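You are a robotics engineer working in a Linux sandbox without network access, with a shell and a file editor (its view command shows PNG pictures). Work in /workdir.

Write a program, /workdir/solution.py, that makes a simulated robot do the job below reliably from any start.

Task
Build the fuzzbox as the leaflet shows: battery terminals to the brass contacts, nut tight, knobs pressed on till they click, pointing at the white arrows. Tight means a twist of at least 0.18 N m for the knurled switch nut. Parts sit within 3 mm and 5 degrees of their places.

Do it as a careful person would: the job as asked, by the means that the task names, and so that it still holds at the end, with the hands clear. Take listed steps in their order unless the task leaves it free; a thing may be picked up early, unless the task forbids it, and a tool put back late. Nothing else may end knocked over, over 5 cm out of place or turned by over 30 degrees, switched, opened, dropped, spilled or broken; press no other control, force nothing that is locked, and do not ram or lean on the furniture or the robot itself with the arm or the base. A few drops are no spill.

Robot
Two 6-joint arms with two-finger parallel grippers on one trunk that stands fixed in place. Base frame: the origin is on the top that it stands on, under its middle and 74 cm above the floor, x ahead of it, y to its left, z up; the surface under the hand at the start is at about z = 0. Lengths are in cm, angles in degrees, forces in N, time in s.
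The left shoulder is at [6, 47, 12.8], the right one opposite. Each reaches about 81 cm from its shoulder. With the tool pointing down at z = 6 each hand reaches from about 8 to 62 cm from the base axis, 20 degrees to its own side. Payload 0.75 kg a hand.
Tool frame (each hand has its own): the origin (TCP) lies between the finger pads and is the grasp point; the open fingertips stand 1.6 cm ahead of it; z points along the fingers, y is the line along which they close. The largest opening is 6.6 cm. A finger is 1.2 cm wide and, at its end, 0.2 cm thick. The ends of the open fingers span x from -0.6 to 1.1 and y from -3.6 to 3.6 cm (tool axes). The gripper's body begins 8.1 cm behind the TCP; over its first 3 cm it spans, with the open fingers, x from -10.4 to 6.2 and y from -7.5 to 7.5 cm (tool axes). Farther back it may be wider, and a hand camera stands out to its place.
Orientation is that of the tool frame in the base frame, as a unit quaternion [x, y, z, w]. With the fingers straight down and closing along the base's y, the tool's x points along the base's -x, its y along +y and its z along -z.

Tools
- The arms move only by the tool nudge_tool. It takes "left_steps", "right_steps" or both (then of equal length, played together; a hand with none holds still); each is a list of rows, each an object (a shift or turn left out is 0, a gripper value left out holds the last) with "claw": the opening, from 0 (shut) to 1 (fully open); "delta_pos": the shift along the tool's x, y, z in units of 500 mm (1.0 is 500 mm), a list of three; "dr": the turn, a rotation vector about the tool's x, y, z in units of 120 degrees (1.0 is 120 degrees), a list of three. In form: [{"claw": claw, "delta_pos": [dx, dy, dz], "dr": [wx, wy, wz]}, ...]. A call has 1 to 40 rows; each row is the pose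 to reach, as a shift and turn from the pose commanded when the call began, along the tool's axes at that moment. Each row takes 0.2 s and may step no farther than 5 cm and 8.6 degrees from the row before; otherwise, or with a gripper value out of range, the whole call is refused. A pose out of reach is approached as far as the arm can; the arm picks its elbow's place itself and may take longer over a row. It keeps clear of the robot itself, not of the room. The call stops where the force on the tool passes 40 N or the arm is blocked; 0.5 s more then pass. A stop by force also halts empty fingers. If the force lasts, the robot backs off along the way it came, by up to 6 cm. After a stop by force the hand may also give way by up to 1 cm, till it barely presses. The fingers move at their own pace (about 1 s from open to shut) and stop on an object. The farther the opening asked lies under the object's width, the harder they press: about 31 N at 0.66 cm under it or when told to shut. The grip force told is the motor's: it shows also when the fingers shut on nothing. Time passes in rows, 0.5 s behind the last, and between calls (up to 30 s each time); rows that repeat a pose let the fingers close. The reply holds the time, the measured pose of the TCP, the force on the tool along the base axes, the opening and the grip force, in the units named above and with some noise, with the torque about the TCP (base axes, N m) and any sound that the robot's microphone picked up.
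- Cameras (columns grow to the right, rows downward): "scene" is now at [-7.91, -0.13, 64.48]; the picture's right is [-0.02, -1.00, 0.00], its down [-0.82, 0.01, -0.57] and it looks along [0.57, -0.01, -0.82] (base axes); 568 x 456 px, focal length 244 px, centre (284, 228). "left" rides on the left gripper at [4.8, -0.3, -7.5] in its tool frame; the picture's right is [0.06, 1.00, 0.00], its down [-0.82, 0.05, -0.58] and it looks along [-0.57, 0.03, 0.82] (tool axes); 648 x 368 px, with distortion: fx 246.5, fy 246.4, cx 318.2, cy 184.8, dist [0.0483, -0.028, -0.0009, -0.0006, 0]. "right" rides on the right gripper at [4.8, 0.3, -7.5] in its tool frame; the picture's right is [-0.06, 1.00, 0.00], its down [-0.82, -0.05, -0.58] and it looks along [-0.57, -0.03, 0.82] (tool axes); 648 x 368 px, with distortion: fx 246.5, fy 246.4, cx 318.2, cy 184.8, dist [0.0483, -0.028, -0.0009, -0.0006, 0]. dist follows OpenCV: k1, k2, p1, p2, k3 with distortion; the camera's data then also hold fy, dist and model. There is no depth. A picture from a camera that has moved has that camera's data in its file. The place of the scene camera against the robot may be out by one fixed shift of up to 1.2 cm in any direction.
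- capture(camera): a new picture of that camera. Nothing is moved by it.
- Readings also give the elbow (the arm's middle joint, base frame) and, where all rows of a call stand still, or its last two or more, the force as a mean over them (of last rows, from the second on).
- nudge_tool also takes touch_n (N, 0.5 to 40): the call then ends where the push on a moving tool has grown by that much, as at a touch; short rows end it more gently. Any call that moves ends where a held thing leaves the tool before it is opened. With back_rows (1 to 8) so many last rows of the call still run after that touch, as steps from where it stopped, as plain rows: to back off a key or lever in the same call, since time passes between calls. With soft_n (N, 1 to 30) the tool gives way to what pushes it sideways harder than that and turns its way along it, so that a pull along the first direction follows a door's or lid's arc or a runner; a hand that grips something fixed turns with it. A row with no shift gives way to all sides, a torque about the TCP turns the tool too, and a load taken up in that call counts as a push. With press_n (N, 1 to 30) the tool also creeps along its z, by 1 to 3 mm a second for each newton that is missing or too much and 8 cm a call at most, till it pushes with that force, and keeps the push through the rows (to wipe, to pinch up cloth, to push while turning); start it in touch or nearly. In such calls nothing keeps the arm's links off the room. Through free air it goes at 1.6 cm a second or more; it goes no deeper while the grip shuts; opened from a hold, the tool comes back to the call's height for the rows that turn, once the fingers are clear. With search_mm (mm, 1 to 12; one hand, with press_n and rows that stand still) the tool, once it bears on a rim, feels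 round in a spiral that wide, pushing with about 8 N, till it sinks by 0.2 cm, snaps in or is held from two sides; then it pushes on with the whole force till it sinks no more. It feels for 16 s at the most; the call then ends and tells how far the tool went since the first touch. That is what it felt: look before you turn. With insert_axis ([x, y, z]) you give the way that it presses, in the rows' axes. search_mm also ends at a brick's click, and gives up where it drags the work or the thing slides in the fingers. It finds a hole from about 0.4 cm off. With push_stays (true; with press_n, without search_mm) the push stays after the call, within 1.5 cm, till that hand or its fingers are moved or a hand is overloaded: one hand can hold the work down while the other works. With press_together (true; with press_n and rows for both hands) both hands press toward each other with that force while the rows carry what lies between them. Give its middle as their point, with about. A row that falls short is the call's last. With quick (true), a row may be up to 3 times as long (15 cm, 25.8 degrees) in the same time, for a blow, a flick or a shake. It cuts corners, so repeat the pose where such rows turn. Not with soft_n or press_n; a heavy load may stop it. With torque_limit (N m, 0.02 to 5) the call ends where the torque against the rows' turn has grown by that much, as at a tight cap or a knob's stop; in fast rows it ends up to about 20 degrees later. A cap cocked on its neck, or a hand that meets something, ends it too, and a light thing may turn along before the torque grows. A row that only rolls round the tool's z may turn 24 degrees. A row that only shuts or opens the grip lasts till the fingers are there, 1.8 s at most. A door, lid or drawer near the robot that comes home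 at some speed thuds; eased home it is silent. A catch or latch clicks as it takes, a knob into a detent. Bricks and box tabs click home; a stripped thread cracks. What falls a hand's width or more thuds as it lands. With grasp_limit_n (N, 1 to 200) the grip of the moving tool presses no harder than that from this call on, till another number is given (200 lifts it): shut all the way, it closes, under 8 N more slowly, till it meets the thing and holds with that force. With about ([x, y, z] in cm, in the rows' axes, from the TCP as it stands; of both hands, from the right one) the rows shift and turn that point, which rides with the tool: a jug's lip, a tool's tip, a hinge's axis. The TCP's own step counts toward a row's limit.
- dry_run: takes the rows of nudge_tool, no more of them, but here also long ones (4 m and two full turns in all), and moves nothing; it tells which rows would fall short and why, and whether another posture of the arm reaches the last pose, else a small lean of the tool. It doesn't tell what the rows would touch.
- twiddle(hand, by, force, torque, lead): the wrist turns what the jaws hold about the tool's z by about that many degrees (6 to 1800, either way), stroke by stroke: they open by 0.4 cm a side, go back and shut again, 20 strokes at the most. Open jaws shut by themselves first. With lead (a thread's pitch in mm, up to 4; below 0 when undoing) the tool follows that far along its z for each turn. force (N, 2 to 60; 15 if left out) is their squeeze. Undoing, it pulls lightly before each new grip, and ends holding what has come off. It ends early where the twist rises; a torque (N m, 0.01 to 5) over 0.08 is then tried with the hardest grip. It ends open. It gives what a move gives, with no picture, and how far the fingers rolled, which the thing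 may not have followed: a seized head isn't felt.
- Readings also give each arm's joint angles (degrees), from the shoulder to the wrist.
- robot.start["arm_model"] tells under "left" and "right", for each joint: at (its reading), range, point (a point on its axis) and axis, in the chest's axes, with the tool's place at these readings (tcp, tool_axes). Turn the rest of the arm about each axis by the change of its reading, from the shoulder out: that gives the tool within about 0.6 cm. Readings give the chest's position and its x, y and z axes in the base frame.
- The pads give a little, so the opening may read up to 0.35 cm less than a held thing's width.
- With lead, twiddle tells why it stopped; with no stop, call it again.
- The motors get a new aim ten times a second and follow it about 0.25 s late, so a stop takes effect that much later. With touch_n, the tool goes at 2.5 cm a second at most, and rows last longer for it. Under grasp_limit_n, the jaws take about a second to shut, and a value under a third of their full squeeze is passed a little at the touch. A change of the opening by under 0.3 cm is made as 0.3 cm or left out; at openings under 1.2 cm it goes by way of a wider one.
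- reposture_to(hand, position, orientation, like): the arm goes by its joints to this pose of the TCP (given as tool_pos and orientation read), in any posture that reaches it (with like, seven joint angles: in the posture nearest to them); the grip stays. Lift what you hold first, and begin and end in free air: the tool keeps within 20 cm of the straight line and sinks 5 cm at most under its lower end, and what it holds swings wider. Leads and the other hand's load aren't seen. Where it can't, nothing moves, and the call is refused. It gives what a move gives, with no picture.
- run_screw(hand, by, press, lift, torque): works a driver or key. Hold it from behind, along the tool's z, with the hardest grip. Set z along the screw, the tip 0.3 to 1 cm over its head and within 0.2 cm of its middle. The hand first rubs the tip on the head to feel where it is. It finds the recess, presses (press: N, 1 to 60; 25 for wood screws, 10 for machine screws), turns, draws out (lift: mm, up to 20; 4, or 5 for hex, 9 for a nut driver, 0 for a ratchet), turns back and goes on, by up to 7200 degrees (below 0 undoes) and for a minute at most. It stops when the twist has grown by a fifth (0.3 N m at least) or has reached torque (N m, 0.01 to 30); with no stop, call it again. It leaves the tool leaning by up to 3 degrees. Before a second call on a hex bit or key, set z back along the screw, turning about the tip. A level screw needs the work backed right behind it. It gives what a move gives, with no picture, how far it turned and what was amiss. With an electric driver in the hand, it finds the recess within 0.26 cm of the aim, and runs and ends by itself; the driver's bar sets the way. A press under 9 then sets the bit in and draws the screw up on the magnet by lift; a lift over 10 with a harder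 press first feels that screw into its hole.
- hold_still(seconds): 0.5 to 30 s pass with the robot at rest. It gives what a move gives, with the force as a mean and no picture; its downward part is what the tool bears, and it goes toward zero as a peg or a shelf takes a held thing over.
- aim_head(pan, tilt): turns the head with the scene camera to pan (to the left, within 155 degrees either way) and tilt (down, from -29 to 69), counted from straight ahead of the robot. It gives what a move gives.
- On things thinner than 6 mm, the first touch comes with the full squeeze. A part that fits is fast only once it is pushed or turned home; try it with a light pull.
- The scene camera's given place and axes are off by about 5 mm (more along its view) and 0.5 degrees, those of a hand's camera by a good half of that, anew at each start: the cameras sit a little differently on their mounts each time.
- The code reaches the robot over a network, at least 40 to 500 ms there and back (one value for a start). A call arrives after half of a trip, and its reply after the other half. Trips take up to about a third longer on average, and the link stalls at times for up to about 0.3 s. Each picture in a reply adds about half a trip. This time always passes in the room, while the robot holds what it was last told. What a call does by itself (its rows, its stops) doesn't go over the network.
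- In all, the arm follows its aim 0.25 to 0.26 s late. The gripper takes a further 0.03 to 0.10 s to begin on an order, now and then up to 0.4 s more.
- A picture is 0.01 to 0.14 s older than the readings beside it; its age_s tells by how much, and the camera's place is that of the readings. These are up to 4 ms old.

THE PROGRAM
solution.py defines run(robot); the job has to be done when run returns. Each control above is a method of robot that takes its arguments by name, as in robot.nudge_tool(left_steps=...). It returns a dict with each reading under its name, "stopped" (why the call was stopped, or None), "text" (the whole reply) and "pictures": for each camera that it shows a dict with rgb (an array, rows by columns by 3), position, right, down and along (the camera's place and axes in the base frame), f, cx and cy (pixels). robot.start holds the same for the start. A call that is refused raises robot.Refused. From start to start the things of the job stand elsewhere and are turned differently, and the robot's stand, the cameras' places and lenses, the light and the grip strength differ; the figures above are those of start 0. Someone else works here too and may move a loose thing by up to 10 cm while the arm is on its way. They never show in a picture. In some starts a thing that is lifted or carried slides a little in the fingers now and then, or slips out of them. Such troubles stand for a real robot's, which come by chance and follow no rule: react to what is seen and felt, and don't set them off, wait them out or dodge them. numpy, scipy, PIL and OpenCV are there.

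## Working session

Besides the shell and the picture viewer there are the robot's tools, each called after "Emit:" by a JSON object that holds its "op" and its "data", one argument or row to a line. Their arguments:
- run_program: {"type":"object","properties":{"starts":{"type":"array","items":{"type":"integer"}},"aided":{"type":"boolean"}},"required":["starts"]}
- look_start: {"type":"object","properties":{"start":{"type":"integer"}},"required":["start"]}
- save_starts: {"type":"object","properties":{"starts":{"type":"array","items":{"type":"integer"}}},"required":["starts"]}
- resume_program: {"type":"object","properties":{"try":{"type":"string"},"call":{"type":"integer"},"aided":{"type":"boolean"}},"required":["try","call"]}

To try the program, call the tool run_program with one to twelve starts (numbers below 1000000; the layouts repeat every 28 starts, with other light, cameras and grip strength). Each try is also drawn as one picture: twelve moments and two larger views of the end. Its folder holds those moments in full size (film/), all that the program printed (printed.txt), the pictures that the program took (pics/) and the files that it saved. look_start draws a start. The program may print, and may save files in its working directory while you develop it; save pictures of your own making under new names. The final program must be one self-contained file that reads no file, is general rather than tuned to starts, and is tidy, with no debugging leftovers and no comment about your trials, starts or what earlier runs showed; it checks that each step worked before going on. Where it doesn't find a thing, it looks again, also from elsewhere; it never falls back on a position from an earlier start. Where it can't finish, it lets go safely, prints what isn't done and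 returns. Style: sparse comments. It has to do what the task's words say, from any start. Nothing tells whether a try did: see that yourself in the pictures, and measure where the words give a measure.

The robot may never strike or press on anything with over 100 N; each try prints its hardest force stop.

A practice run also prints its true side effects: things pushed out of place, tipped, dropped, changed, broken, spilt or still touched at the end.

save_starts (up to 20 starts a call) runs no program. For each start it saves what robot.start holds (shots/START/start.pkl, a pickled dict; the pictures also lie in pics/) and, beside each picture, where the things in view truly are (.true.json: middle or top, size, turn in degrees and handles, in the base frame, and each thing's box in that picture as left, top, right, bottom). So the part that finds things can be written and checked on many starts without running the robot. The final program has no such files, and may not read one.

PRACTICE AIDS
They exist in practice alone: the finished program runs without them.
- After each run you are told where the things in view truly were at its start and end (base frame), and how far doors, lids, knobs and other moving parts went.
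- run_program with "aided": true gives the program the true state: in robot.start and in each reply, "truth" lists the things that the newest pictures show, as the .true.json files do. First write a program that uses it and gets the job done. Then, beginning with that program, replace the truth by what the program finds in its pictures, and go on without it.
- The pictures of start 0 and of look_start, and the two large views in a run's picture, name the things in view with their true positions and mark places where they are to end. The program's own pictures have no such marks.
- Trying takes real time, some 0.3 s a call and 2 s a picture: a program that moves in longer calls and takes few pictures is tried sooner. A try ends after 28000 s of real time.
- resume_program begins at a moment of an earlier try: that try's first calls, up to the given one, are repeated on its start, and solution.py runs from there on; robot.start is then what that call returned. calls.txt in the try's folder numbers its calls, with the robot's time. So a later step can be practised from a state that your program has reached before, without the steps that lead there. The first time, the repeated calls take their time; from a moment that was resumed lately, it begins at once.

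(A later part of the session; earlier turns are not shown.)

```bash
cd /workdir && cat src/6_job.py
```

```text
# ---------------------------------------------------------------- the workplace

MAT_Z = 1.1
DECK = PLATE_TOP + COVER_HEIGHT
PAD = np.array([.33, 0, 1.2])


def gripper_points(opening):
    points = [corner for side in (1, -1) for z in (1.7, 1, .2, -.6, -1.5, -2.5)
              for corner in finger_section(side, opening, z)]
    points += [(x, side * (opening / 2 + y), z) for side in (1, -1) for x in (-2.5, 2) for y, z in ((3, -3), (5, -5))]
    return np.array(points + [(x, y, -8.1) for x in (-10.4, -2, 6.2) for y in (-7.5, 0, 7.5)] + [(6.5, 0, -6)])


def pointer_turn(view, T):
    """How far a knob's white line is turned from where the pose T has it."""
    turns = np.arange(-180, 180, 3)
    line = np.c_[np.zeros(8), np.linspace(.3, .75, 8), np.full(8, 1.7)]
    uv = np.array([view.project(apply(T @ flat(yaw=turn), line)) for turn in turns])
    return turns[(sample(view.image, uv).min(2) * view.shows(uv)).mean(1).argmax()]


def pointer_slant(view, T):
    """The same, finely, for a pose that is nearly right; None if the line isn't plainly seen."""
    along, across, turn = np.linspace(.15, .8, 14), np.linspace(-.34, .34, 35), 0
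    for _ in range(3):
        uv = view.project(apply(T, np.stack(np.broadcast_arrays(across, along[:, None], 1.72), -1)))
        grey = sample(view.image, uv).min(2)
        white = np.maximum(grey - .35 * grey.max(1, keepdims=True) - .65 * np.percentile(grey, 20), 0)
        middles = white @ across / np.maximum(white.sum(1), 1e-6)
        slope, aside = np.polyfit(along, middles, 1)
        T, turn = T @ flat(aside, yaw=-np.arctan(slope) / RAD), turn - np.arctan(slope) / RAD
    plain = np.std(middles - slope * along) < .015 and white.max(1).min() > 30 and abs(turn) < 15
    return turn if plain else None


class Bench:
    """The arms and the parts: where they are, and how the hands get about among them."""

    def __init__(self, robot):
        self.robot, self.belief = robot, Belief()
        self.arms = self.left, self.right = Arm(robot, "left", self.belief), Arm(robot, "right", self.belief)
        self.left.twin, self.right.twin = self.right, self.left
        new = partial(Part, self.belief)
        self.base = new("base", base_model(), (16, 5.8, PIN_TOP), seat=flat())
        self.battery = new("battery", battery_model(), (4.8, 2.6, 1.75), (.15, 0, .85), flat(BATTERY_X, 0, TRAY), 1.4, .28)
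        self.board = new("circuit board", board_model(), (11, 4.4, 2.9), (0, 0, -.25), flat(BOARD_X, 0, POST_TOP), 1, .3)
        self.cover = new("cover", cover_model(), (16, 5.8, COVER_HEIGHT), (0, 0, 2.1), flat(0, 0, PLATE_TOP), 2.1, .25)
        self.nut = new("nut", nut_model(), (2.8, 2.8, 1.2), (0, 0, .7), flat(SWITCH, 0, DECK + THREAD), 1.35, .5)
        self.knobs = [new("knob", knob_model(), (2, 2, 1.7), (0, 0, 1), flat(x, 0, DECK + .1), 1.22, .95) for x in SHAFTS]
        self.parts = [self.base, self.battery, self.board, self.cover, self.nut, *self.knobs]
        self.far_edge, self.scene_shift, self.busy, self.turned = np.inf, np.zeros(2), None, 0.

    # ---- seeing

    def known(self, but=None):
        return [part for part in self.parts if part.local is not None and part is not but]

    def held_by(self, arm):
        return next((part for part in self.parts if part.parent is arm), None)

    def fit(self, view, part, turns=None):
        camera = view.arm.camera()
        view.T = camera.T
        others = [(other.model, other.T) for other in self.known(but=part)]
        return Fit(view, part.model, part.T, self.belief.covariance(camera.inverse() @ part.frame()), others, turns)

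    def track(self, view, part, least=20, share=.55):
        """Measures a part about where it is thought to be; tells whether it was there."""
        fit = self.fit(view, part, [0] if part.round else None)
        there = fit.count >= least * (.6 if fit.share > .9 else 1) and fit.share >= share and fit.surprise < 7
        self.debug(view, part, fit, there)
        if there:
            seen = inv(view.T) @ (self.pointing(view, fit.T) if part in self.knobs else fit.T)
            self.belief.update(view.arm.camera().inverse() @ part.frame(), gap(part.T, fit.T), fit.info)
            view.T = view.arm.camera().T
            if part in self.knobs:
                part.turn(wrap(heading(view.T @ seen) - heading(part.T)))
        return there

    def pointing(self, view, T):
        """A knob's pose, turned to its white line; on a shaft, its top is parallel to the cover."""
        top = inv(self.base.T) @ T @ flat(z=1.7)
        if norm(top[:3, 3] - np.array([(x, 0, DECK + 2) for x in SHAFTS])).min() < 1:
            T = self.base.T @ flat(*top[:3, 3], heading(top)) @ flat(z=-1.7)
        return T @ flat(yaw=pointer_slant(view, T) or 0)

    def debug(self, view, part, fit, good):
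        pass

    def outermost(self):
        return next((part for part in (self.cover, self.board) if part.mounted), self.base)

    def track_pedal(self, view, least=30):
        parts = [self.base, self.board] if self.outermost() is self.board else [self.outermost()]
        return any([self.track(view, part, 50 if part is self.cover else least, .65) for part in parts])

    def locate_pedal(self, view):
        """Like track_pedal, allowing for it having been pushed."""
        for doubt in (.03, .3, 1):
            self.may_have_shifted(doubt)
            if self.track_pedal(view, 50):
                return True
        return False

    def may_have_shifted(self, doubt=.12):
        self.base.loosen(spread(doubt, doubt, 0, 0, 0, 7 * doubt))

    def see_fingers(self, view):
        arm = view.arm
        hand = self.belief.frame(arm.mount, arm.mount_error).inverse()
        view.T, view.free[:] = arm.camera().T, True
        fit = Fit(view, fingers_model(arm.opening), arm.T, self.belief.covariance(hand), turns=[0])
        if fit.count > 20 and fit.share > .7:
            self.belief.update(hand, gap(arm.T, fit.T), fit.info)
        view.T = arm.camera().T
        view.hide_fingers(arm.T, arm.opening)

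    def rest_height(self, part):
        return MAT_Z + (1 if part is self.board else 0)

    def lay(self, part, xy, yaw, doubt=1., turn=5.):
        """Takes a part to be lying loose at about this place."""
        slant = 6 if part is self.cover else .4
        part.put(flat(*xy, self.rest_height(part), yaw), spread(doubt, doubt, .05 * slant + .04, slant, slant, turn))

    def unclaimed(self, part, spots):
        def claimed(xy):
            return any(other.distance([(*xy, other.T[2, 3] + .5)])[0] < .3 for other in self.known(but=part)
                       if other.size[0] >= part.size[0] and not isinstance(other.parent, Arm))
        return [(xy, yaw) for xy, yaw in spots if not claimed(xy)]

    def overview(self, level=1.1):
        for arm in self.arms:
            self.park(arm)
        view = View(self.robot.capture(camera="scene")["pictures"]["scene"])
        view.T[:2, 3] += self.scene_shift
        return Plan(view, MAT_Z + level)

    def spot_pedal(self):
        """Finds the pedal roughly, from above."""
        top = self.outermost()
        plan = self.overview(top.seat[2, 3] + (2.6 if top is self.cover else 1.1))
        spots = plan.spots(top.name, plan.far_edge())
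        if not spots:
            raise Trouble("the pedal's base is not in sight")
        (xy, yaw), was = spots[0], -90 if self.base.local is None else heading(self.base.T)
        there = flat(*xy, MAT_Z + .32, was + wrap(2 * (yaw - was)) / 2) @ flat(-top.seat[0, 3])
        self.base.put(there, spread(1, 1, .12, .1, .1, 3))

    def survey(self):
        """Finds the loose parts roughly, from above."""
        plan = self.overview()
        self.far_edge = plan.far_edge()
        loose = [part for part in self.parts[1:] if part.parent is None]
        for part in loose:
            part.local = None
        for part in sorted(loose, key=lambda part: -part.size[0]):
            spots = self.unclaimed(part, plan.spots(part.name, self.far_edge))
            if part in self.knobs:
                spots = sorted(spots[:sum(knob.local is None for knob in self.knobs)], key=lambda spot: -spot[0][1])
            for xy, yaw in spots[:1]:
                self.lay(part, xy, yaw)

    def guesses(self, part, xy, yaw):
        """The places, headings and turns about them to try for a part that shows as a patch."""
        if part.long:
            return [(apply(flat(*xy, yaw=yaw), (x, 0, 0))[:2], yaw + turn, None) for x in (0, -3, 3) for turn in (0, 180)]
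        if part.round:
            return [(xy, yaw, [0])]
        return [(xy, yaw + turn, range(-40, 50, 10)) for turn in (0, 90, 180, 270)]

    def recognise(self, view, part):
        """Finds a loose part anywhere near where it was, whichever way it is turned."""
        was, fits = (part.T[:2, 3], heading(part.T)), []
        spots = self.unclaimed(part, Plan(view, self.rest_height(part) + part.size[2] * .6).spots(part.name))
        for spot in sorted(spots, key=lambda spot: norm(spot[0] - was[0]))[:2] + [was]:
            for xy, yaw, turns in self.guesses(part, *spot):
                self.lay(part, xy, yaw, 1 if part.long else .6, 8 if part.long else 90)
                fits.append(self.fit(view, part, turns))
            best = max(fits, key=lambda fit: fit.merit)
            if best.share > .75 and best.count > 25:
                break
        self.lay(part, best.T[:2, 3], heading(best.T), .5, 4)
        if part in self.knobs:
            self.lay(part, best.T[:2, 3], heading(best.T) + pointer_turn(view, best.T), .5, 6)
        return self.track(view, part, 25)

    # ---- moving

    def clearance(self, hand, opening, but=None, loose_only=False):
        points = apply(hand, gripper_points(opening))
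        others = [other for other in self.known(but) if not isinstance(other.parent, Arm)]
        room = [other.distance(points).min() for other in others
                if not (loose_only and self.base in (other, other.parent) and other not in self.knobs)]
        return min(room + [(self.far_edge + .5 * points[:, 2] - points[:, 0]).min()])

    def ceiling(self, start, end, radius, but=None):
        """The top of the tallest thing within radius of a level line."""
        line = np.linspace(start[:3, 3], end[:3, 3], 30)
        tops = [MAT_Z]
        for other in self.known(but):
            line[:, 2] = other.T[2, 3] + .5
            if not isinstance(other.parent, Arm) and other.distance(line).min() < radius:
                tops.append(other.corners()[:, 2].max())
            if other is self.base and norm(line - apply(other.T, (SWITCH, 0, .5))).min() < radius + 1.5:
                tops.append(other.T[2, 3] + BUTTON_TOP)
        return max(tops)

    def safe_levels(self, arm, start, goal):
        """The two poses, each raised till the hand and its load clear the things between them."""
        held = self.held_by(arm)
        points = gripper_points(arm.opening)[:8]
        if held:
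            points = np.vstack([points, apply(inv(arm.T), held.corners())])
        level = self.ceiling(start, goal, max(5., norm(points[:, :2]).max() + 1.5)) + 1.2
        for T in (start, goal):
            for _ in range(2):
                lift = level - apply(T, points)[:, 2].min()
                T = arm.leaned(raised(T, lift)) if lift > .1 else T
            yield T

    def travel(self, arm, goal, **options):
        """Up as far as the things on the way call for, across, and down to the goal."""
        self.take_turn(arm)
        ends = arm.T, goal
        arm.move(*[T for T, end in zip(self.safe_levels(arm, *ends), ends) if T[2, 3] > end[2, 3] + .3], goal, **options)

    def park(self, arm):
        side, empty = 1 if arm is self.left else -1, self.held_by(arm) is None
        home = hand_down((27, 35 * side, 20 if empty else 12), -30 * side)
        if norm(arm.T[:3, 3] - home[:3, 3]) > 4:
            self.busy = arm
            self.travel(arm, home, pace=1.3 if empty else 1)
        if self.busy is arm:
            self.busy = None

    def take_turn(self, arm):
        if self.busy not in (None, arm):
            self.park(self.busy)
        self.busy = arm

    def nearer_arm(self, point):
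        return min(self.arms, key=lambda arm: norm(point[:2] - arm.pivots[0, :2]))

    def look_at(self, arm, point, distance, yaw, back=-1.):
        out = arm.outward(point)
        for turn, pitch in [(yaw, 0), (yaw, 12), (yaw, -12), (out, 0), (out, 15), (out, 30), (out + 180, -15)]:
            hand = hand_down(point, turn, pitch) @ pose((back, 0, -distance))
            if arm.reaches(hand) and self.clearance(hand, FULLY_OPEN) > 1:
                self.take_turn(arm)
                self.travel(arm, hand)
                if arm.opening < FULLY_OPEN - .3:
                    arm.grip(FULLY_OPEN)
                return arm.look()
        raise Trouble(f"the {arm.side} hand can't get to look at {np.round(point)}")

    def calibrate(self):
        """Lets each hand see the base from several sides."""
        self.robot.aim_head(pan=3, tilt=57)
        self.spot_pedal()
        rough = self.base.T[:2, 3]
        for arm, side in ((self.right, 1), (self.left, -1)):
            seen = 0
            for yaw, pitch, distance in ((30, 20, 14), (-50, -15, 9), (0, 5, 9), (85, 20, 9)):
                hand = hand_down(self.base.T[:3, 3] + (0, -side, 1), side * yaw, pitch) @ pose((-1, 0, -distance))
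                if arm.reaches(hand):
                    self.take_turn(arm)
                    arm.move(hand)
                    view = arm.look()
                    self.see_fingers(view)
                    seen += self.track(view, self.base, 60)
            if seen < 2:
                raise Trouble(f"the {arm.side} hand doesn't see the base")
        self.scene_shift = self.base.T[:2, 3] - rough

    def find_pedal(self, arm):
        """Finds the pedal anew, with the help of an empty hand."""
        self.spot_pedal()
        middle = apply(self.base.T, (0, 0, DECK))
        if not any(self.locate_pedal(self.look_at(arm, middle, 11, yaw)) for yaw in (0, arm.outward(middle))):
            raise Trouble("the pedal is not in sight")
```

```bash
cd /workdir && cat src/7_steps.py; cat dev/build.py
```

```text
# ---------------------------------------------------------------- the job

NUT_GAP, STROKE, TIGHT = 4, 300, .3


class Job(Bench):

    # ---- picking

    def hand_for(self, part, height, grasp=None):
        """Where the hand is when its part is this high above its seat."""
        return raised(self.base.T @ part.seat, height) @ (inv(part.relative) if grasp is None else grasp)

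    def grasps(self, part):
        """Hand poses in the part's frame, each with a cost."""
        for yaw in range(0, 360, 15) if part.round else (0, 180):
            for pitch in (0, 8, -8, 15, -15, 22, -22):
                yield hand_down(part.grip, yaw, pitch) @ pose(-PAD), abs(pitch) / 10

    def plan_grasp(self, part):
        """The arm and grasp that serve both for taking the part and for putting it on its seat."""
        options, nearer = [], self.nearer_arm(part.T[:3, 3])
        for grasp, cost in self.grasps(part):
            for arm in self.arms:
                here, there = part.T @ grasp, self.hand_for(part, 0, grasp)
                if part is self.nut:
                    there = self.hand_for(part, 0, flat(yaw=-arm.wrist_roll(there)) @ grasp)
                rolls = [arm.wrist_roll(here), arm.wrist_roll(there)]
                options.append((cost + (norm(rolls) / 170) ** 2 + (arm is not nearer), arm, grasp, here, there))
        best = (np.inf, None, None)
        for cost, arm, grasp, here, there in sorted(options, key=lambda option: option[0]):
            if cost >= best[0]:
                break
            room = min(self.clearance(here, part.opening, part, part.parent is self.base),
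                       self.clearance(there, part.opening, part, True))
            cost += 6 * max(0, 1 - room) ** 2
            top = raised(there, BUTTON_TOP + 1 - part.seat[2, 3])
            if room > .1 and cost < best[0] and all(arm.reaches(T) for T in (top, raised(here, 4), there, here)):
                best = (cost, arm, grasp)
        return best[1:]

    def find(self, part):
        if part.local is None:
            self.survey()
        if part.local is None:
            raise Trouble(f"the {part.name} is not in sight")
        top = apply(part.T, (0, 0, part.size[2]))
        arm = self.nearer_arm(top)
        yaw = arm.outward(top) / 2
        if part.long:
            yaw += wrap(2 * (heading(part.T) - yaw)) / 2
        if not self.recognise(self.look_at(arm, top, 9 if part.long else 7, yaw, part.size[0] / 2 - 2.5), part):
            part.local = None
            raise Trouble(f"the {part.name} is not where it was")

    def take(self, part):
        """Closes a hand on a part where it lies."""
        arm, grasp = self.plan_grasp(part)
        if arm is None:
            raise Trouble(f"no way to take the {part.name}")
        self.travel(arm, raised(part.T @ grasp, min(3.5, part.size[2] - part.grip[2] + 1.8)), opening=part.opening)
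        self.expect(arm.look(), part, .5)
        arm.reach(raised(part.T @ grasp, 1.1), across=.2, along=.4, tries=2)
        arm.reach(part.T @ grasp)
        self.expect(arm.look(), part, .4)
        held = inv(arm.T) @ part.T
        if part.parent is None:
            part.origin = part.T
        arm.grip(0)
        if abs(arm.opening - part.size[1]) > .5:
            arm.grip(part.opening)
            raise Trouble(f"the {part.name} is not in the hand")
        held[1, 3] -= apply(held, part.grip)[1]
        part.put(held, np.zeros((6, 6)), arm)
        self.may_have_slid(part)
        arm.clicked = False
        return arm

    def expect(self, view, part, share):
        if self.track(view, part, share=share):
            return
        part.loosen(spread(.4, .4, .2, 2, 2, 3))
        if not self.track(view, part, 30, .7):
            part.parent = part.local = None
            raise Trouble(f"the {part.name} is not where it was")

    def pick(self, part):
        lift = 2 + (part.entry if part.parent is self.base else 0)
        arm = self.take(part)
        arm.move(raised(arm.T, lift))
        self.check_hold(part)
        if part is self.nut:
            part.seat = part.seat @ flat(yaw=-arm.wrist_roll(self.hand_for(part, 0)))

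    def may_have_slid(self, part, far=1):
        A = adjoint(inv(pose(PAD)) @ part.relative)
        part.loosen(A @ spread(.12 * far, .04, .12 * far, .7, 2.5 * far, 3 if part.round else .7) @ A.T)

    def check_hold(self, part):
        """Sees how a part sits in the hand; gives the view."""
        arm = part.parent
        if arm.opening < part.size[1] - .6:
            raise Trouble(f"the {part.name} has slipped out")
        view = arm.look()
        for far in (1, 4):
            self.may_have_slid(part, far)
            if self.track(view, part, 16, .36) and apply(inv(part.relative), PAD)[2] < part.grip[2] + .65:
                return view
        raise Trouble(f"the {part.name} sits badly in the hand")

    # ---- placing

    def offset(self, part):
        return gap(self.base.T @ part.seat, part.T)

    def lookout(self, part):
        """A pose above the seat from which the hand sees the pedal past its load."""
        arm, low = part.parent, self.hand_for(part, part.entry)
        above = next(self.safe_levels(arm, low, low))
        if not part.long:
            return above
        shifts = [pose(self.base.T[:3, :3] @ (x, y, 0)) @ above for x in (-2, 2, 0) for y in (7, -7)]
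        return min(shifts, key=lambda T: norm(T[:3, 3] - arm.pivots[0]) + 100 * (T[0, 3] < 18 or not arm.reaches(T)))

    def bring(self, part):
        arm = part.parent
        self.travel(arm, self.lookout(part))
        if not self.locate_pedal(self.check_hold(part)):
            self.find_pedal(arm.twin)
            self.travel(arm, self.lookout(part))
            if not self.locate_pedal(self.check_hold(part)):
                raise Trouble("the pedal is not in sight")
        low = self.hand_for(part, part.entry)
        arm.move(next(self.safe_levels(arm, low, low)))

    def sink(self, part, floor):
        """Takes a held part down in short steps, till it bears on something."""
        arm, height = part.parent, self.offset(part)[2]
        while height > floor:
            height = max(floor, height - .5)
            arm.move(self.hand_for(part, height), touching=True, pushes=(0, 0))
            if arm.force[2] > 8 or self.offset(part)[2] > height + .4:
                return

    def lower(self, part):
        """Sets a held part on its seat, rubbing it to and fro where it catches; tells whether it got there."""
        arm, floor = part.parent, .55 if part in self.knobs else -.6
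        arm.reach(self.hand_for(part, part.entry + .45), across=.08, along=.25)
        self.sink(part, floor)
        for side, y in (-1, 0), (1, .18), (-1, -.18), (1, .36), (-1, -.36):
            height = self.offset(part)[2]
            if height < part.slack - .1:
                break
            hand = self.hand_for(part, height - .1)
            sweep = [pose(self.base.T[:3, :3] @ (side * x, y, 0)) @ hand for x in (0, .15, .3, .15, 0, -.15, -.3, -.15, 0)]
            arm.move(*sweep, touching=True)
            if self.offset(part)[2] < height - .15:
                self.sink(part, floor)
        if part in self.knobs and arm.clicked:
            return True
        self.may_have_shifted()
        self.track_pedal(self.check_hold(part))
        miss = self.offset(part)
        return miss[2] < part.slack and norm(miss[3:5]) < (6 if part.round else 3.5)

    def insert(self, part):
        arm = part.parent
        arm.move(self.hand_for(part, part.entry + 1), sinking=True)
        for _ in range(3):
            view = self.check_hold(part)
            if not self.track_pedal(view) and self.cover.mounted and not self.locate_pedal(view):
                raise Trouble("the pedal is not in sight")
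            if self.lower(part):
                return
            arm.move(raised(arm.T, part.entry + .9 - self.offset(part)[2]))
        raise Trouble(f"the {part.name} doesn't go in")

    def let_go(self, part):
        """Leaves a part on the pedal and takes the hand up."""
        arm, local = part.parent, inv(self.base.T) @ part.T
        arm.grip(part.opening)
        part.put(local, spread(.1, .1, .15, 2, 2, 2), self.base)
        part.mounted |= part in self.knobs and arm.clicked
        arm.move(raised(arm.T, 3.5))
        self.may_have_shifted(.05)
        return arm.look()

    def confirm(self, view, part):
        """Checks that a part sits in its place, and takes it as a piece of the pedal from then on."""
        self.track_pedal(view)
        if not self.track(view, part):
            part.parent = part.local = None
            raise Trouble(f"the {part.name} is not on the pedal")
        miss = self.offset(part)
        self.debug_miss(part, miss)
        if norm(miss[:2]) > .4 or miss[2] > min(part.slack + .15, .6) or norm(miss[3:5]) > (8 if part.round else 4):
            raise Trouble(f"the {part.name} sits askew")
        if part.long:
            self.may_have_shifted()
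            part.put(part.seat, spread(.03, .03, .03, .15, .1, .2), self.base)
        part.mounted = part not in self.knobs
        self.track_pedal(view)

    def debug_miss(self, part, miss):
        pass

    def present(self, part):
        """Brings a part, from wherever it is, down onto its seat."""
        if part.parent is None:
            self.find(part)
        self.pick(part)
        self.bring(part)
        self.insert(part)

    def mount(self, part):
        self.present(part)
        self.confirm(self.let_go(part), part)

    # ---- the nut

    def steady(self, arm):
        """Sets shut fingertips on the far end of the cover, so that the pedal can't spin."""
        if not self.locate_pedal(self.look_at(arm, apply(self.base.T, (-3, 0, DECK)), 8, heading(self.base.T))):
            self.find_pedal(arm)
        tips = self.base.T @ hand_down((-7, -1.3, DECK), -8, 55) @ pose((-.87, 0, -1.7))
        arm.move(raised(tips, 3), opening=0)
        arm.reach(raised(tips, .8))
        self.hold_down(arm, tips)
        if abs(arm.T[2, 3] - tips[2, 3]) > .5:
            raise Trouble("the hand misses the cover")
        self.busy = None

    def hold_down(self, arm, tips):
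        arm.move(raised(tips, -.2), touching=True, pushes=(0, .5, 1, 1.5))

    def switch(self):
        return apply(self.base.T, (SWITCH, 0, DECK))

    def round_nut(self, arm, roll, height, inset=0.):
        """The hand's pose round the switch, with the fingertips this high above the cover."""
        return hand_down(self.switch() + (0, 0, height + 1.7), arm.outward(self.switch()) + roll) @ pose((-inset, 0, 0))

    def regrip_nut(self, arm, inset):
        """Winds the wrist back and grips the nut, this far from the wrist's axis toward the middle of the pads."""
        arm.grip(NUT_GAP)
        arm.roll(arm.wrist_roll(arm.T) - STROKE / 2)
        if arm.adrift:
            arm.resync()
        if not self.locate_pedal(arm.look()):
            raise Trouble("the pedal is not in sight")
        height = .45 + .7 * max(0, THREAD - PITCH * self.turned / 360)
        arm.reach(self.round_nut(arm, STROKE / 2, height, inset), across=.13, along=.2)
        arm.grip(0)
        self.check_nut(arm)

    def check_nut(self, arm):
        if abs(arm.opening - 2.6) > .22:
            raise Trouble("the nut is not between the fingers")

    def run_down(self, arm):
        """Turns the nut stroke by stroke, till it meets resistance."""
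        for _ in range(15):
            self.regrip_nut(arm, .1)
            far_to_go = self.turned + 2 * STROKE < 360 * THREAD / PITCH
            if self.turned < 3 * STROKE:
                arm.move(raised(arm.T, -.15), touching=True)
            stopped = arm.roll(STROKE, 20 if far_to_go else 10, torque_limit=.14)
            self.check_nut(arm)
            self.turned += STROKE / 2 - arm.wrist_roll(arm.T)
            if stopped:
                return
        raise Trouble("the nut doesn't take the thread")

    def snug_up(self, arm):
        """Turns the nut by a few degrees at a time; tells whether it got tight."""
        self.regrip_nut(arm, .25)
        twists = [0]
        while min(twists[-2:]) < TIGHT and arm.wrist_roll(arm.T) > STROKE / 2 - 70:
            arm.roll(8 if twists[-1] < .12 else 4 if twists[-1] < TIGHT else 2)
            self.check_nut(arm)
            twists.append(arm.twist)
        print("turned", self.turned, "twists", twists)
        return min(twists[-2:]) >= TIGHT

    def tighten(self):
        arm = self.nearer_arm(self.switch())
        self.steady(arm.twin)
        self.travel(arm, self.round_nut(arm, 0, 2.6), opening=NUT_GAP)
        self.may_have_shifted()
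        if not self.locate_pedal(arm.look()):
            raise Trouble("the pedal is not in sight")
        arm.reach(self.round_nut(arm, 0, 1))
        for _ in range(4):
            self.run_down(arm)
            self.hold_down(arm.twin, arm.twin.T)
            if self.snug_up(arm):
                break
        else:
            raise Trouble("the nut doesn't get tight")
        self.empty(arm)
        self.empty(arm.twin)
        self.park(arm.twin)
        self.nut.put(flat(SWITCH, 0, DECK), spread(.03, .03, .3, .3, .3, 1), self.base)
        view = self.look_at(arm, self.switch(), 8, 0)
        if self.locate_pedal(view) and self.track(view, self.nut) and self.nut.relative[2, 3] > DECK + .65:
            raise Trouble("the nut binds before it is down")
        print("nut height", self.nut.relative[2, 3] - DECK)

    # ---- the knobs

    def press_in_grip(self, knob):
        """Pushes a knob down its shaft ever harder, keeping it pointed at its arrow, till it clicks or slides in the grip."""
        arm, push = knob.parent, 0
        start, shaft, height, held = arm.T, pose(knob.T[:3, 3]), self.offset(knob)[2], knob.relative[2, 3]
        for _ in range(14):
            if arm.clicked or push > 3 or knob.relative[2, 3] < held - .2:
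                return
            askew = self.offset(knob)[5]
            turn = wrap(heading(arm.T) - heading(start)) - askew * (abs(askew) > .6)
            hand = shaft @ flat(yaw=turn) @ inv(shaft) @ start
            if abs(askew) < 1.3:
                push += .6
                arm.pulse(raised(hand, -height), push)
            else:
                arm.move(raised(hand, -height * (push > 0)), touching=True)
            if not arm.clicked:
                self.track_pedal(self.check_hold(knob))

    def press_with_tips(self, arm, knob):
        tips = pose(apply(self.base.T @ knob.seat, (0, 0, knob.size[2])), arm.T[:3, :3]) @ pose((-.37, 0, -1.7))
        arm.move(raised(tips, 1.5), opening=0)
        arm.reach(raised(tips, .7))
        for push in np.arange(1.4, 4.5, .6):
            arm.pulse(tips, push)
            if arm.clicked:
                break
        missed = arm.T[2, 3] < tips[2, 3] - .5
        arm.move(raised(tips, 3), opening=knob.opening)
        if missed:
            raise Trouble("the fingertips miss the knob")
        return arm.look()

    def press_on(self, knob):
        if knob.mounted:
            return
        if knob.parent is self.base and norm(self.offset(knob)[:3]) < .6:
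            self.take(knob)
        else:
            self.present(knob)
        arm = knob.parent
        self.press_in_grip(knob)
        view = self.let_go(knob)
        if not arm.clicked:
            self.confirm(view, knob)
            view = self.press_with_tips(arm, knob)
        knob.mounted = True
        self.track_pedal(view)
        self.track(view, knob)
        self.debug_miss(knob, self.offset(knob))

    def sees_pointer(self, view, knob):
        knob.loosen(spread(.05, .05, .05, .5, .5, 4))
        return self.track(view, knob, 16, .36) and pointer_slant(view, knob.T) is not None

    def turn_knob(self, knob):
        """Turns a knob on its shaft, in small steps, till its line meets the arrow."""
        arm = self.take(knob)
        way = np.sign(self.offset(knob)[5])
        for _ in range(12):
            view = arm.look()
            if not (self.sees_pointer(view, knob) and self.locate_pedal(view)) or way * self.offset(knob)[5] < .6:
                break
            arm.roll(way * np.clip(abs(self.offset(knob)[5]), 1.5, 6))
        self.let_go(knob)

    def point_knobs(self):
        """Looks where the knobs point, and turns those that miss their arrows."""
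        unchecked = set(self.knobs)
        for look, yaw in enumerate((0, 25, -25) * 3):
            middle = apply(self.base.T, (SHAFTS[1], 0, DECK + 1.8))
            view = self.look_at(self.busy or self.nearer_arm(middle), middle, 4, heading(self.base.T) + 90 + yaw)
            seen = [knob for knob in self.knobs if knob in unchecked and self.locate_pedal(view) and self.sees_pointer(view, knob)]
            for knob in seen:
                self.debug_miss(knob, self.offset(knob))
                if abs(self.offset(knob)[5]) < 2 + look / 6:
                    unchecked.remove(knob)
                else:
                    self.turn_knob(knob)
            if not unchecked:
                return
        raise Trouble("a knob doesn't point at its arrow")

    # ---- the whole

    def put_back(self, part):
        arm = part.parent
        there = part.origin @ inv(part.relative)
        self.travel(arm, raised(there, 1.5))
        arm.move(raised(there, .6), sinking=True)
        arm.move(there, touching=True)
        arm.grip(part.opening)
        arm.move(raised(arm.T, 3))

    def empty(self, arm):
        part = self.held_by(arm)
        if part and arm.opening > part.size[1] - .6 and norm(self.offset(part)[:3]) < .8:
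            self.let_go(part)
        elif part:
            if arm.opening > .5:
                self.put_back(part)
            part.parent = part.local = None
        elif self.clearance(arm.T, arm.opening) < .5:
            if arm.opening > .5:
                arm.grip(min(FULLY_OPEN, arm.opening + 1.4))
            arm.move(raised(arm.T, 3))

    def clear_hands(self):
        """Empties the hands and takes them away."""
        for step in self.empty, self.park:
            for arm in self.arms:
                for _ in range(3):
                    try:
                        step(arm)
                        break
                    except Trouble as trouble:
                        print("trouble:", trouble)

    def attempt(self, step, *parts):
        for _ in range(6):
            try:
                return step(*parts)
            except Trouble as trouble:
                print("trouble:", trouble)
                self.clear_hands()
        raise Trouble("gave up")

    def build(self):
        if self.base.local is None:
            self.attempt(self.calibrate)
            self.survey()
            self.stage("a")
        for part in self.battery, self.board, self.cover, self.nut:
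            if not part.mounted:
                self.attempt(self.mount, part)
                self.stage(part.name[:3])
        if not self.turned:
            self.attempt(self.tighten)
            self.stage("tight")
        for i, knob in enumerate(self.knobs):
            if not knob.mounted:
                self.attempt(self.press_on, knob)
                self.stage(f"k{i}")
        self.attempt(self.point_knobs)
        self.clear_hands()

    def stage(self, name):
        pass


def run(robot):
    Job(robot).build()
import glob,sys
src=''.join(open(f).read() for f in sorted(glob.glob('/workdir/src/[0-9]*.py')))
open('/workdir/dev/sol.py','w').write(src)
tail=sys.argv[1:]; extra=''
if tail:
    resume=None
    if ':' in tail[-1]:
        n,st,name=tail.pop().split(':'); resume=glob.glob(f'/workdir/runs/{int(n):03d}_start{st}/cp_{name}.pkl')[0]
    extra=f'\nRESUME={resume!r}\n'+''.join('\n\n'+open(f'/workdir/dev/{t}.py').read() for t in ['rec','hooks','cp']+tail)
open('/workdir/solution.py','w').write(src.rstrip()+'\n'+extra)
compile(src+extra,'solution.py','exec')
```

```bash
cd /workdir && for f in rec hooks cp full quiet drop x10; do echo "--- $f"; cat dev/$f.py; done; echo '--- sum'; cat dev/sum.sh; ls runs | tail -20; df -h /workdir | tail -1
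```

```text
--- rec
import pickle as _pk, time as _tm
class Rec:
    """dev only: records every call"""
    def __init__(s, robot):
        s._r=robot; s.start=robot.start; s.Refused=robot.Refused; s.log=[dict(name='start',args={},reply=s._pack(robot.start))]; s.n=0
    def _pack(s,r):
        r=dict(r); r['pictures']={k:{**p,'rgb':cv2.imencode('.png',p['rgb'])[1]} for k,p in r.get('pictures',{}).items()}
        return r
    def __getattr__(s,name):
        if name.startswith('_'): raise AttributeError(name)
        def call(**k):
            s.n+=1
            r=getattr(s._r,name)(**k); s.log.append(dict(name=name,args=k,reply=s._pack(r),n=s.n)); s.last=r; return r
        return call
    def note(s,**k): s.log.append(dict(name='note',n=s.n,**k))
    def save(s): _pk.dump(s.log,open('log.pkl','wb'))
--- hooks
np.set_printoptions(precision=2,suppress=True,linewidth=200)
def _debug(self, view, part, fit, good):
    rb=self.robot
    print(f"  [{rb.n}] {view.arm.side} {part.name} {'ok ' if good else 'BAD'} n={fit.count} sh={fit.share:.2f} su={fit.surprise:.1f} {gap(part.T,fit.T)}")
    uv=view.project(apply(fit.T,fit.edges.points)) if hasattr(fit,'edges') else np.zeros((0,2))
    rb.note(kind='fit',part=part.name,idx=self.parts.index(part),side=view.arm.side,good=good,uv=uv.astype(np.float32),found=getattr(fit,'found',[]),rel=inv(view.T)@fit.T,prior=inv(view.T)@part.T,info=fit.info,q=view.arm.q,way=view.arm.way,cam=view.T,hand=view.arm.T,opening=view.arm.opening,parent=getattr(part.parent,'side',getattr(part.parent,'name',None)),base=self.base.T,count=fit.count,share=fit.share,surprise=fit.surprise,all=[None if p.local is None else p.T for p in self.parts])
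Bench.debug=_debug
Job.debug_miss=lambda self,part,miss: print('MISS',part.name,miss)
Job.stage=lambda self,name: checkpoint(self,name)
_J=[]
_move=Arm.move
def _mv(self,*stops,**k):
    q0,way0=self.q,self.way
    try: return _move(self,*stops,**k)
    finally:
        r=self.robot.last
        e=self.T[:3,3]-stops[-1][:3,3]; a=rotvec(self.T[:3,:3]@stops[-1][:3,:3].T); h=_J[-1].held_by(self) if _J else None
        off=_J[-1].offset(h) if h else None
        print(f"[{self.robot.n}] t={r.get('clock',0):.1f} {self.side[0].upper()}{'t' if k.get('touching') else 's' if k.get('sinking') else ' '} {stops[-1][:3,3]} y{wrap(heading(stops[-1])-180):.0f} err {e} {a.round(1)} f {self.force} w {self.opening}",f"off {off}" if h and norm(off[:3])<4 else '',r.get('stopped') or '',r.get('heard') or '')
        self.robot.note(kind='move',side=self.side,q0=q0,q=self.q,way0=way0,way=self.way,aim=self.solve(self.sent,self.q),err=np.r_[e,a],clock=r.get('clock'),force=self.force,trim=self.trim.copy(),opts=k)
Arm.move=_mv
def _wrapm(cls,name,fmt):
    f=getattr(cls,name)
    def g(self,*a,**k):
        r=f(self,*a,**k); print(fmt(self,a,k,r)); return r
    setattr(cls,name,g)
_wrapm(Arm,'grip',lambda s,a,k,r:f"[{s.robot.n}] {s.side[0].upper()} grip {a[0]:.1f} -> {s.opening} f {s.force} {s.robot.last.get('stopped') or ''} {s.robot.last.get('heard') or ''}")
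_wrapm(Arm,'roll',lambda s,a,k,r:f"[{s.robot.n}] {s.side[0].upper()} roll {a[0]:.0f} -> {s.wrist_roll(s.T):.0f} tw {s.twist} w {s.opening} z {s.T[2,3]:.2f} f {s.force} {r or ''} {s.robot.last.get('heard') or ''}")
_wrapm(Arm,'resync',lambda s,a,k,r:f"[{s.robot.n}] {s.side[0].upper()} RESYNC {s.T[:3,3]}")
_wrapm(Job,'lower',lambda s,a,k,r:f"LOWER {a[0].name} {r} off {s.offset(a[0])}")
_wrapm(Job,'check_hold',lambda s,a,k,r:f"  hold {a[0].name} pad at {apply(inv(a[0].relative),PAD)-a[0].grip} up {a[0].relative[:3,2]}")
--- cp
def checkpoint(j,name):
    rb=j.robot; j.robot=None
    for a in j.arms: a.robot=None
    d=dict(belief=j.belief.__dict__,job={k:v for k,v in j.__dict__.items() if isinstance(v,(np.ndarray,float,int,bool))},busy=getattr(j.busy,'side',None),
      arms=[{k:v for k,v in a.__dict__.items() if k not in('belief','robot','twin')} for a in j.arms],
      parts=[({k:v for k,v in p.__dict__.items() if k not in('belief','parent','model')},getattr(p.parent,'side',None if p.parent is None else 'base')) for p in j.parts],start=j._start,n=rb.n)
    _pk.dump(d,open(f'cp_{name}.pkl','wb')); j.robot=rb
    for a in j.arms: a.robot=rb
    print('CHECKPOINT',name,'call',rb.n,'base',j.base.T[:3,3],'%.1f'%heading(j.base.T))
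def restore(robot,path):
    d=_pk.load(open(path,'rb')); now=robot.start; robot.start=d['start']; j=Job(robot); j._start=d['start']; robot.start=now
    j.belief.__dict__.update(d['belief']); j.__dict__.update(d['job']); w={'left':j.left,'right':j.right,'base':j.base,None:None}
    for a,s in zip(j.arms,d['arms']): a.__dict__.update(s)
    for p,(l,pa) in zip(j.parts,d['parts']): p.__dict__.update(l); p.parent=w[pa]
    j.busy=w[d['busy']]; robot.n=d.get('n',28); _J.append(j); return j
def fresh(robot):
    j=Job(robot); j._start={**robot.start,'pictures':{k:{**p,'rgb':None} for k,p in robot.start['pictures'].items()}}; _J.append(j); return j
def short(r): return ' | '.join(l for l in r['text'].split('\n') if not l.startswith(('chest','head','left_elbow','right_elbow')))
--- full
import builtins as _bi
_lines=[]
def print(*a): _lines.append(' '.join(map(str,a)))
def run(robot):
    robot=Rec(robot); t0=_tm.process_time()
    try:
        j=restore(robot,RESUME) if RESUME else fresh(robot)
        j.build()
    except Exception:
        import traceback; print(traceback.format_exc()); _bi.print('EXC',traceback.format_exc().strip().split('\n')[-1][:100])
    finally:
        robot.save(); print('cpu',_tm.process_time()-t0); open('dev.txt','w').write('\n'.join(_lines)+'\n')
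        _bi.print('; '.join(l[9:45] for l in _lines if l.startswith('trouble'))[:300])
--- quiet
import builtins as _bi
_lines=[]
def print(*a): _lines.append(' '.join(map(str,a)))
--- drop
import zlib as _z
DROPS=[]
_command=Arm.command
def _cmd(self,steps,opening=None,**k):
    j=_J[-1]; part=j.held_by(self)
    if part is not None and DROPS and DROPS[0][0]==part.name and not k:
        name,frac=DROPS[0]; seat=(j.base.T@part.seat)[:3,3]; total=norm((part.origin[:3,3]-seat)[:2])
        ds=[norm(((bump(self.sent,s)@inv(self.settled())@part.T)[:3,3]-seat)[:2]) for s in steps]
        hit=[i for i,d in enumerate(ds) if d<frac*total+.5]
        if hit:
            DROPS.pop(0); i=hit[0]; steps=list(steps[:i+2])
            rows=[{"delta_pos":list(s[:3]/50),"dr":list(s[3:]/120)} for s in steps]; rows[max(0,i-1)]['claw']=min(1,(part.size[1]+.9)/6.6)
            rows+=[{k:v for k,v in rows[-1].items() if k!='claw'}]*2
            r=self.robot.nudge_tool(**{self.side+'_steps':rows}); self.sent=bump(self.sent,steps[-1]); self.read(r); print('DROP',name,frac,part.T[:3,3],r.get('heard'))
            _command(self,[np.zeros(6)]*6,0); self.adrift=True
            return 'injected: the held thing left the tool'
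    return _command(self,steps,opening,**k)
Arm.command=_cmd
def _pick_drop(robot,table):
    key=tuple(robot.start['left_tool_pos']); import glob as _g,os as _os
    s=int(_os.getcwd().split('start')[-1]) if 'start' in _os.getcwd() else _z.crc32(repr(key).encode())
    DROPS[:]=table[s%len(table)]; print('cwd',_os.getcwd(),'drops',DROPS)
--- x10
TABLE=[[(n,f)] for f in (0,.15,.35,.6) for n in ('battery','circuit board','cover')]
def run(robot):
    robot=Rec(robot)
    try:
        j=fresh(robot); _pick_drop(robot,TABLE); name=DROPS[0][0]
        j.attempt(j.calibrate); j.survey()
        for part in j.battery,j.board,j.cover:
            if part.name!=name: j.attempt(j.mount,part); continue
            try: j.mount(part)
            except Trouble as t: print('trouble:',t); j.clear_hands()
            checkpoint(j,'drop'); j.overview()
            arm=j.nearer_arm(part.origin[:3,3]); j.look_at(arm,j.base.T[:3,3]+(0,4 if arm is j.left else -4,4),12,0)
            break
    except Exception:
        import traceback; print(traceback.format_exc())
    finally: robot.save(); open('dev.txt','w').write('\n'.join(_lines)+'\n'); _bi.print([l for l in _lines if l.startswith(('cwd','DROP','trouble','Trace'))])
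--- sum
#!/bin/bash
# sum.sh RUN [start]
for d in $(ls -d /workdir/runs/$(printf %03d $1)_start${2:-*} | sort -V); do f=$d/dev.txt; [ -f $f ] || f=$d/printed.txt; echo "== $(basename $d)"; 
awk '/^\[[0-9]+\]/{n=$1} /^trouble/{printf "%s %s; ",n,substr($0,10,45)} /^LOWER/{if($0~/False/){i=index($0,"off ["); split(substr($0,i+5),a," "); printf "%s %s-miss@%s; ",n,$2,a[3]}} /^CHECKPOINT/{printf "%s:%s ",$2,$4} /^turned|^nut height|^MISS knob/{printf "%s; ",$0} END{print ""}' $f; done
025_start21
025_start22
025_start24
025_start26
025_start27
025_start3
026_start17
027_start17
028_start0
028_start1
028_start10
028_start11
028_start2
028_start3
028_start4
028_start5
028_start6
028_start7
028_start8
028_start9
/dev/vda        252G  4.2G   77G   6% /
```

```bash
cd /workdir && cat dev/d.py dev/ed.py dev/multi.py; cat tmp/r1.py; cat tmp/sl.py
```

```text
import sys,pickle,glob,json,os; sys.path.insert(0,'/workdir/dev')
from sol import *
from mont import mont
np.set_printoptions(precision=2,suppress=True,linewidth=200)
def unpack(r):
    r=dict(r); r['pictures']={k:{**p,'rgb':cv2.imdecode(p['rgb'],1)} for k,p in r.get('pictures',{}).items()}; return r
def rundir(n):
    n=str(n).split(':'); return sorted(glob.glob(f'/workdir/runs/{int(n[0]):03d}_start'+(n[1] if len(n)>1 else '*')))[0]
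def load(n): return pickle.load(open(rundir(n)+'/log.pkl','rb'))
def shot(s):
    return pickle.load(open(f'/workdir/shots/{s}/start.pkl','rb')), json.load(open(glob.glob(f'/workdir/shots/{s}/pics/*scene*.true.json')[0]))['things']
def bgr(v): return np.ascontiguousarray(v.image[...,::-1].astype(np.uint8))
A,J,S,B,V,P,M='src/5_arm.py','src/6_job.py','src/7_steps.py','src/4_belief.py','src/3_vision.py','src/3b_plan.py','src/2_models.py'
def sub(f,a,b,n=1):
    s=open(f).read(); assert s.count(a)>=1,(f,a); assert n==0 or s.count(a)==n,(f,a,s.count(a)); open(f,'w').write(s.replace(a,b))
def between(f,a,b,new):
    s=open(f).read(); i=s.index(a); j=s.index(b,i+1) if b else len(s); open(f,'w').write(s[:i]+new+s[j:])
"""multi.py [-s S] [-k x0 y0 x1 y1] [-c C] [-p] run:start/n ..."""
import sys; sys.path.insert(0,'/workdir/dev')
from d import *
import argparse
a=argparse.ArgumentParser(); a.add_argument('n',nargs='+'); a.add_argument('-c',type=int,default=3); a.add_argument('-s',type=float,default=1.); a.add_argument('-k',type=int,nargs=4); a.add_argument('-p',action='store_true'); a=a.parse_args()
ims=[]; Ls={}
for w in a.n:
    r,n=w.split('/'); n=int(n); L=Ls.setdefault(r,None) or load(r); Ls[r]=L
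    e=[e for e in L if e.get('n',0)>=n and e['name']=='capture'][0]; n=e['n']; w=f'{r}/{n}'; im=list(unpack(e['reply'])['pictures'].values())[0]['rgb'][...,::-1]
    im=cv2.resize(np.ascontiguousarray(im),None,fx=a.s,fy=a.s,interpolation=cv2.INTER_CUBIC)
    for f in L:
        if f.get('n')==n and f.get('kind')=='fit' and not a.p:
            for p,h in zip(f['uv'],f['found']): cv2.circle(im,tuple(np.round(((p+.5)*a.s-.5)*16).astype(int)),12,(0,255,0) if h else (0,0,255),-1,cv2.LINE_AA,4)
    if a.k: im=im[int(a.k[1]*a.s):int(a.k[3]*a.s),int(a.k[0]*a.s):int(a.k[2]*a.s)].copy()
    cv2.putText(im,w,(5,18),0,.6,(0,255,255),2); ims.append(im)
mont(ims,a.c)
import sys; sys.path.insert(0,'/workdir/dev')
from d import *
import time
class FA:
    def __init__(s,T): s.T=T
    def camera(s): return Frame(s.T,np.zeros((6,Belief.SIZE)))
def bench(L):
    class R: pass
    r=R(); r.start=unpack(L[0]['reply']); return Job(r)
def view_of(L,n):
    e=[e for e in L if e.get('n')==n and e['name']=='capture'][0]; v=View(list(unpack(e['reply'])['pictures'].values())[0])
    f=[f for f in L if f.get('n')==n and f.get('kind')=='fit'][0]; v.T=f['cam']; v.hide_fingers(f['hand'],f['opening']); v.arm=FA(f['cam']); return v,f
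if __name__=='__main__':
  for s in (0,1,2,6,7,8,9,10,11,12,13,16):
    L=load(f'23:{s}'); truth={t['name'].split()[-1]:t for t in shot(s)[1]}; seen=set(); out=[]
    for f in L:
        if f.get('kind')=='fit' and f['parent'] is None and f['part']!='base' and f['idx'] not in seen:
            seen.add(f['idx']); j=bench(L); v,f=view_of(L,f['n']); p=j.parts[f['idx']]
            for q,T in zip(j.parts,f['all']):
                if T is not None and (q is j.base or q.mounted is False and q is not p): q.put(T,np.zeros((6,6)))
            t=truth[{'circuit board':'board'}.get(p.name,p.name)] if p.name!='circuit board' else [t for t in shot(s)[1] if 'circuit' in t['name']][0]
            j.lay(p,np.array(t['centre'][:2])+[-.5,.7],t['yaw']+5); t0=time.time(); got=[]
            j.debug=lambda v,p,fit,g: got.append(fit); ok=j.recognise(v,p)
            out.append(f"{p.name[:3]} {int(ok)} sh{got[-1].share:.2f} d{norm(p.T[:2,3]-t['centre'][:2]):.1f} y{wrap(heading(p.T)-t['yaw']) if p is not j.nut else 0:.0f} {time.time()-t0:.1f}s")
    print(s,' | '.join(out))
import glob,re,sys,numpy as np
for run in sys.argv[1:]:
  for d in sorted(glob.glob(f'runs/{int(run):03d}_start*'),key=lambda s:int(s.split('start')[1])):
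    import os
    f=d+'/dev.txt' if os.path.exists(d+'/dev.txt') else d+'/printed.txt'
    last=None; out=[]; n=0; contact=False
    for l in open(f):
        m=re.match(r'\s*\[(\d+)\]',l)
        if m: n=int(m[1])
        if re.search(r'\] t=\S+ [LR]t',l): contact=True
        if 'grip 0.0' in l: last=None; contact=False
        m=re.match(r'\s+hold (.*) pad at \[(.*?)\] up \[(.*?)\]',l)
        if m:
            p=np.array(m[2].split(),float); u=np.array(m[3].split(),float)
            if last is None and abs(p).max()>.45: out.append(f"{n}:{m[1][:3]} first {p}")
            if last is not None and not contact and (np.linalg.norm(p-last[0])>.2 or np.linalg.norm(u-last[1])>.08): out.append(f"{n}:{m[1][:3]} {(p-last[0]).round(2)} {np.linalg.norm(u-last[1])*57:.0f}deg")
            last=p,u
        if 'held thing' in l and 'trouble' in l or 'slipped' in l or 'thud' in l or 'moved' in l: out.append(f"{n}:!{l.strip()[-70:] if 'thud' in l else l.strip()[9:40]}")
    print(d[5:],' | '.join(out))
```

```bash
cd /workdir && python3 dev/build.py full && tail -5 solution.py && cp -r src tmp/src_run29
```

```text
    except Exception:
        import traceback; print(traceback.format_exc()); _bi.print('EXC',traceback.format_exc().strip().split('\n')[-1][:100])
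    finally:
        robot.save(); print('cpu',_tm.process_time()-t0); open('dev.txt','w').write('\n'.join(_lines)+'\n')
        _bi.print('; '.join(l[9:45] for l in _lines if l.startswith('trouble'))[:300])
```

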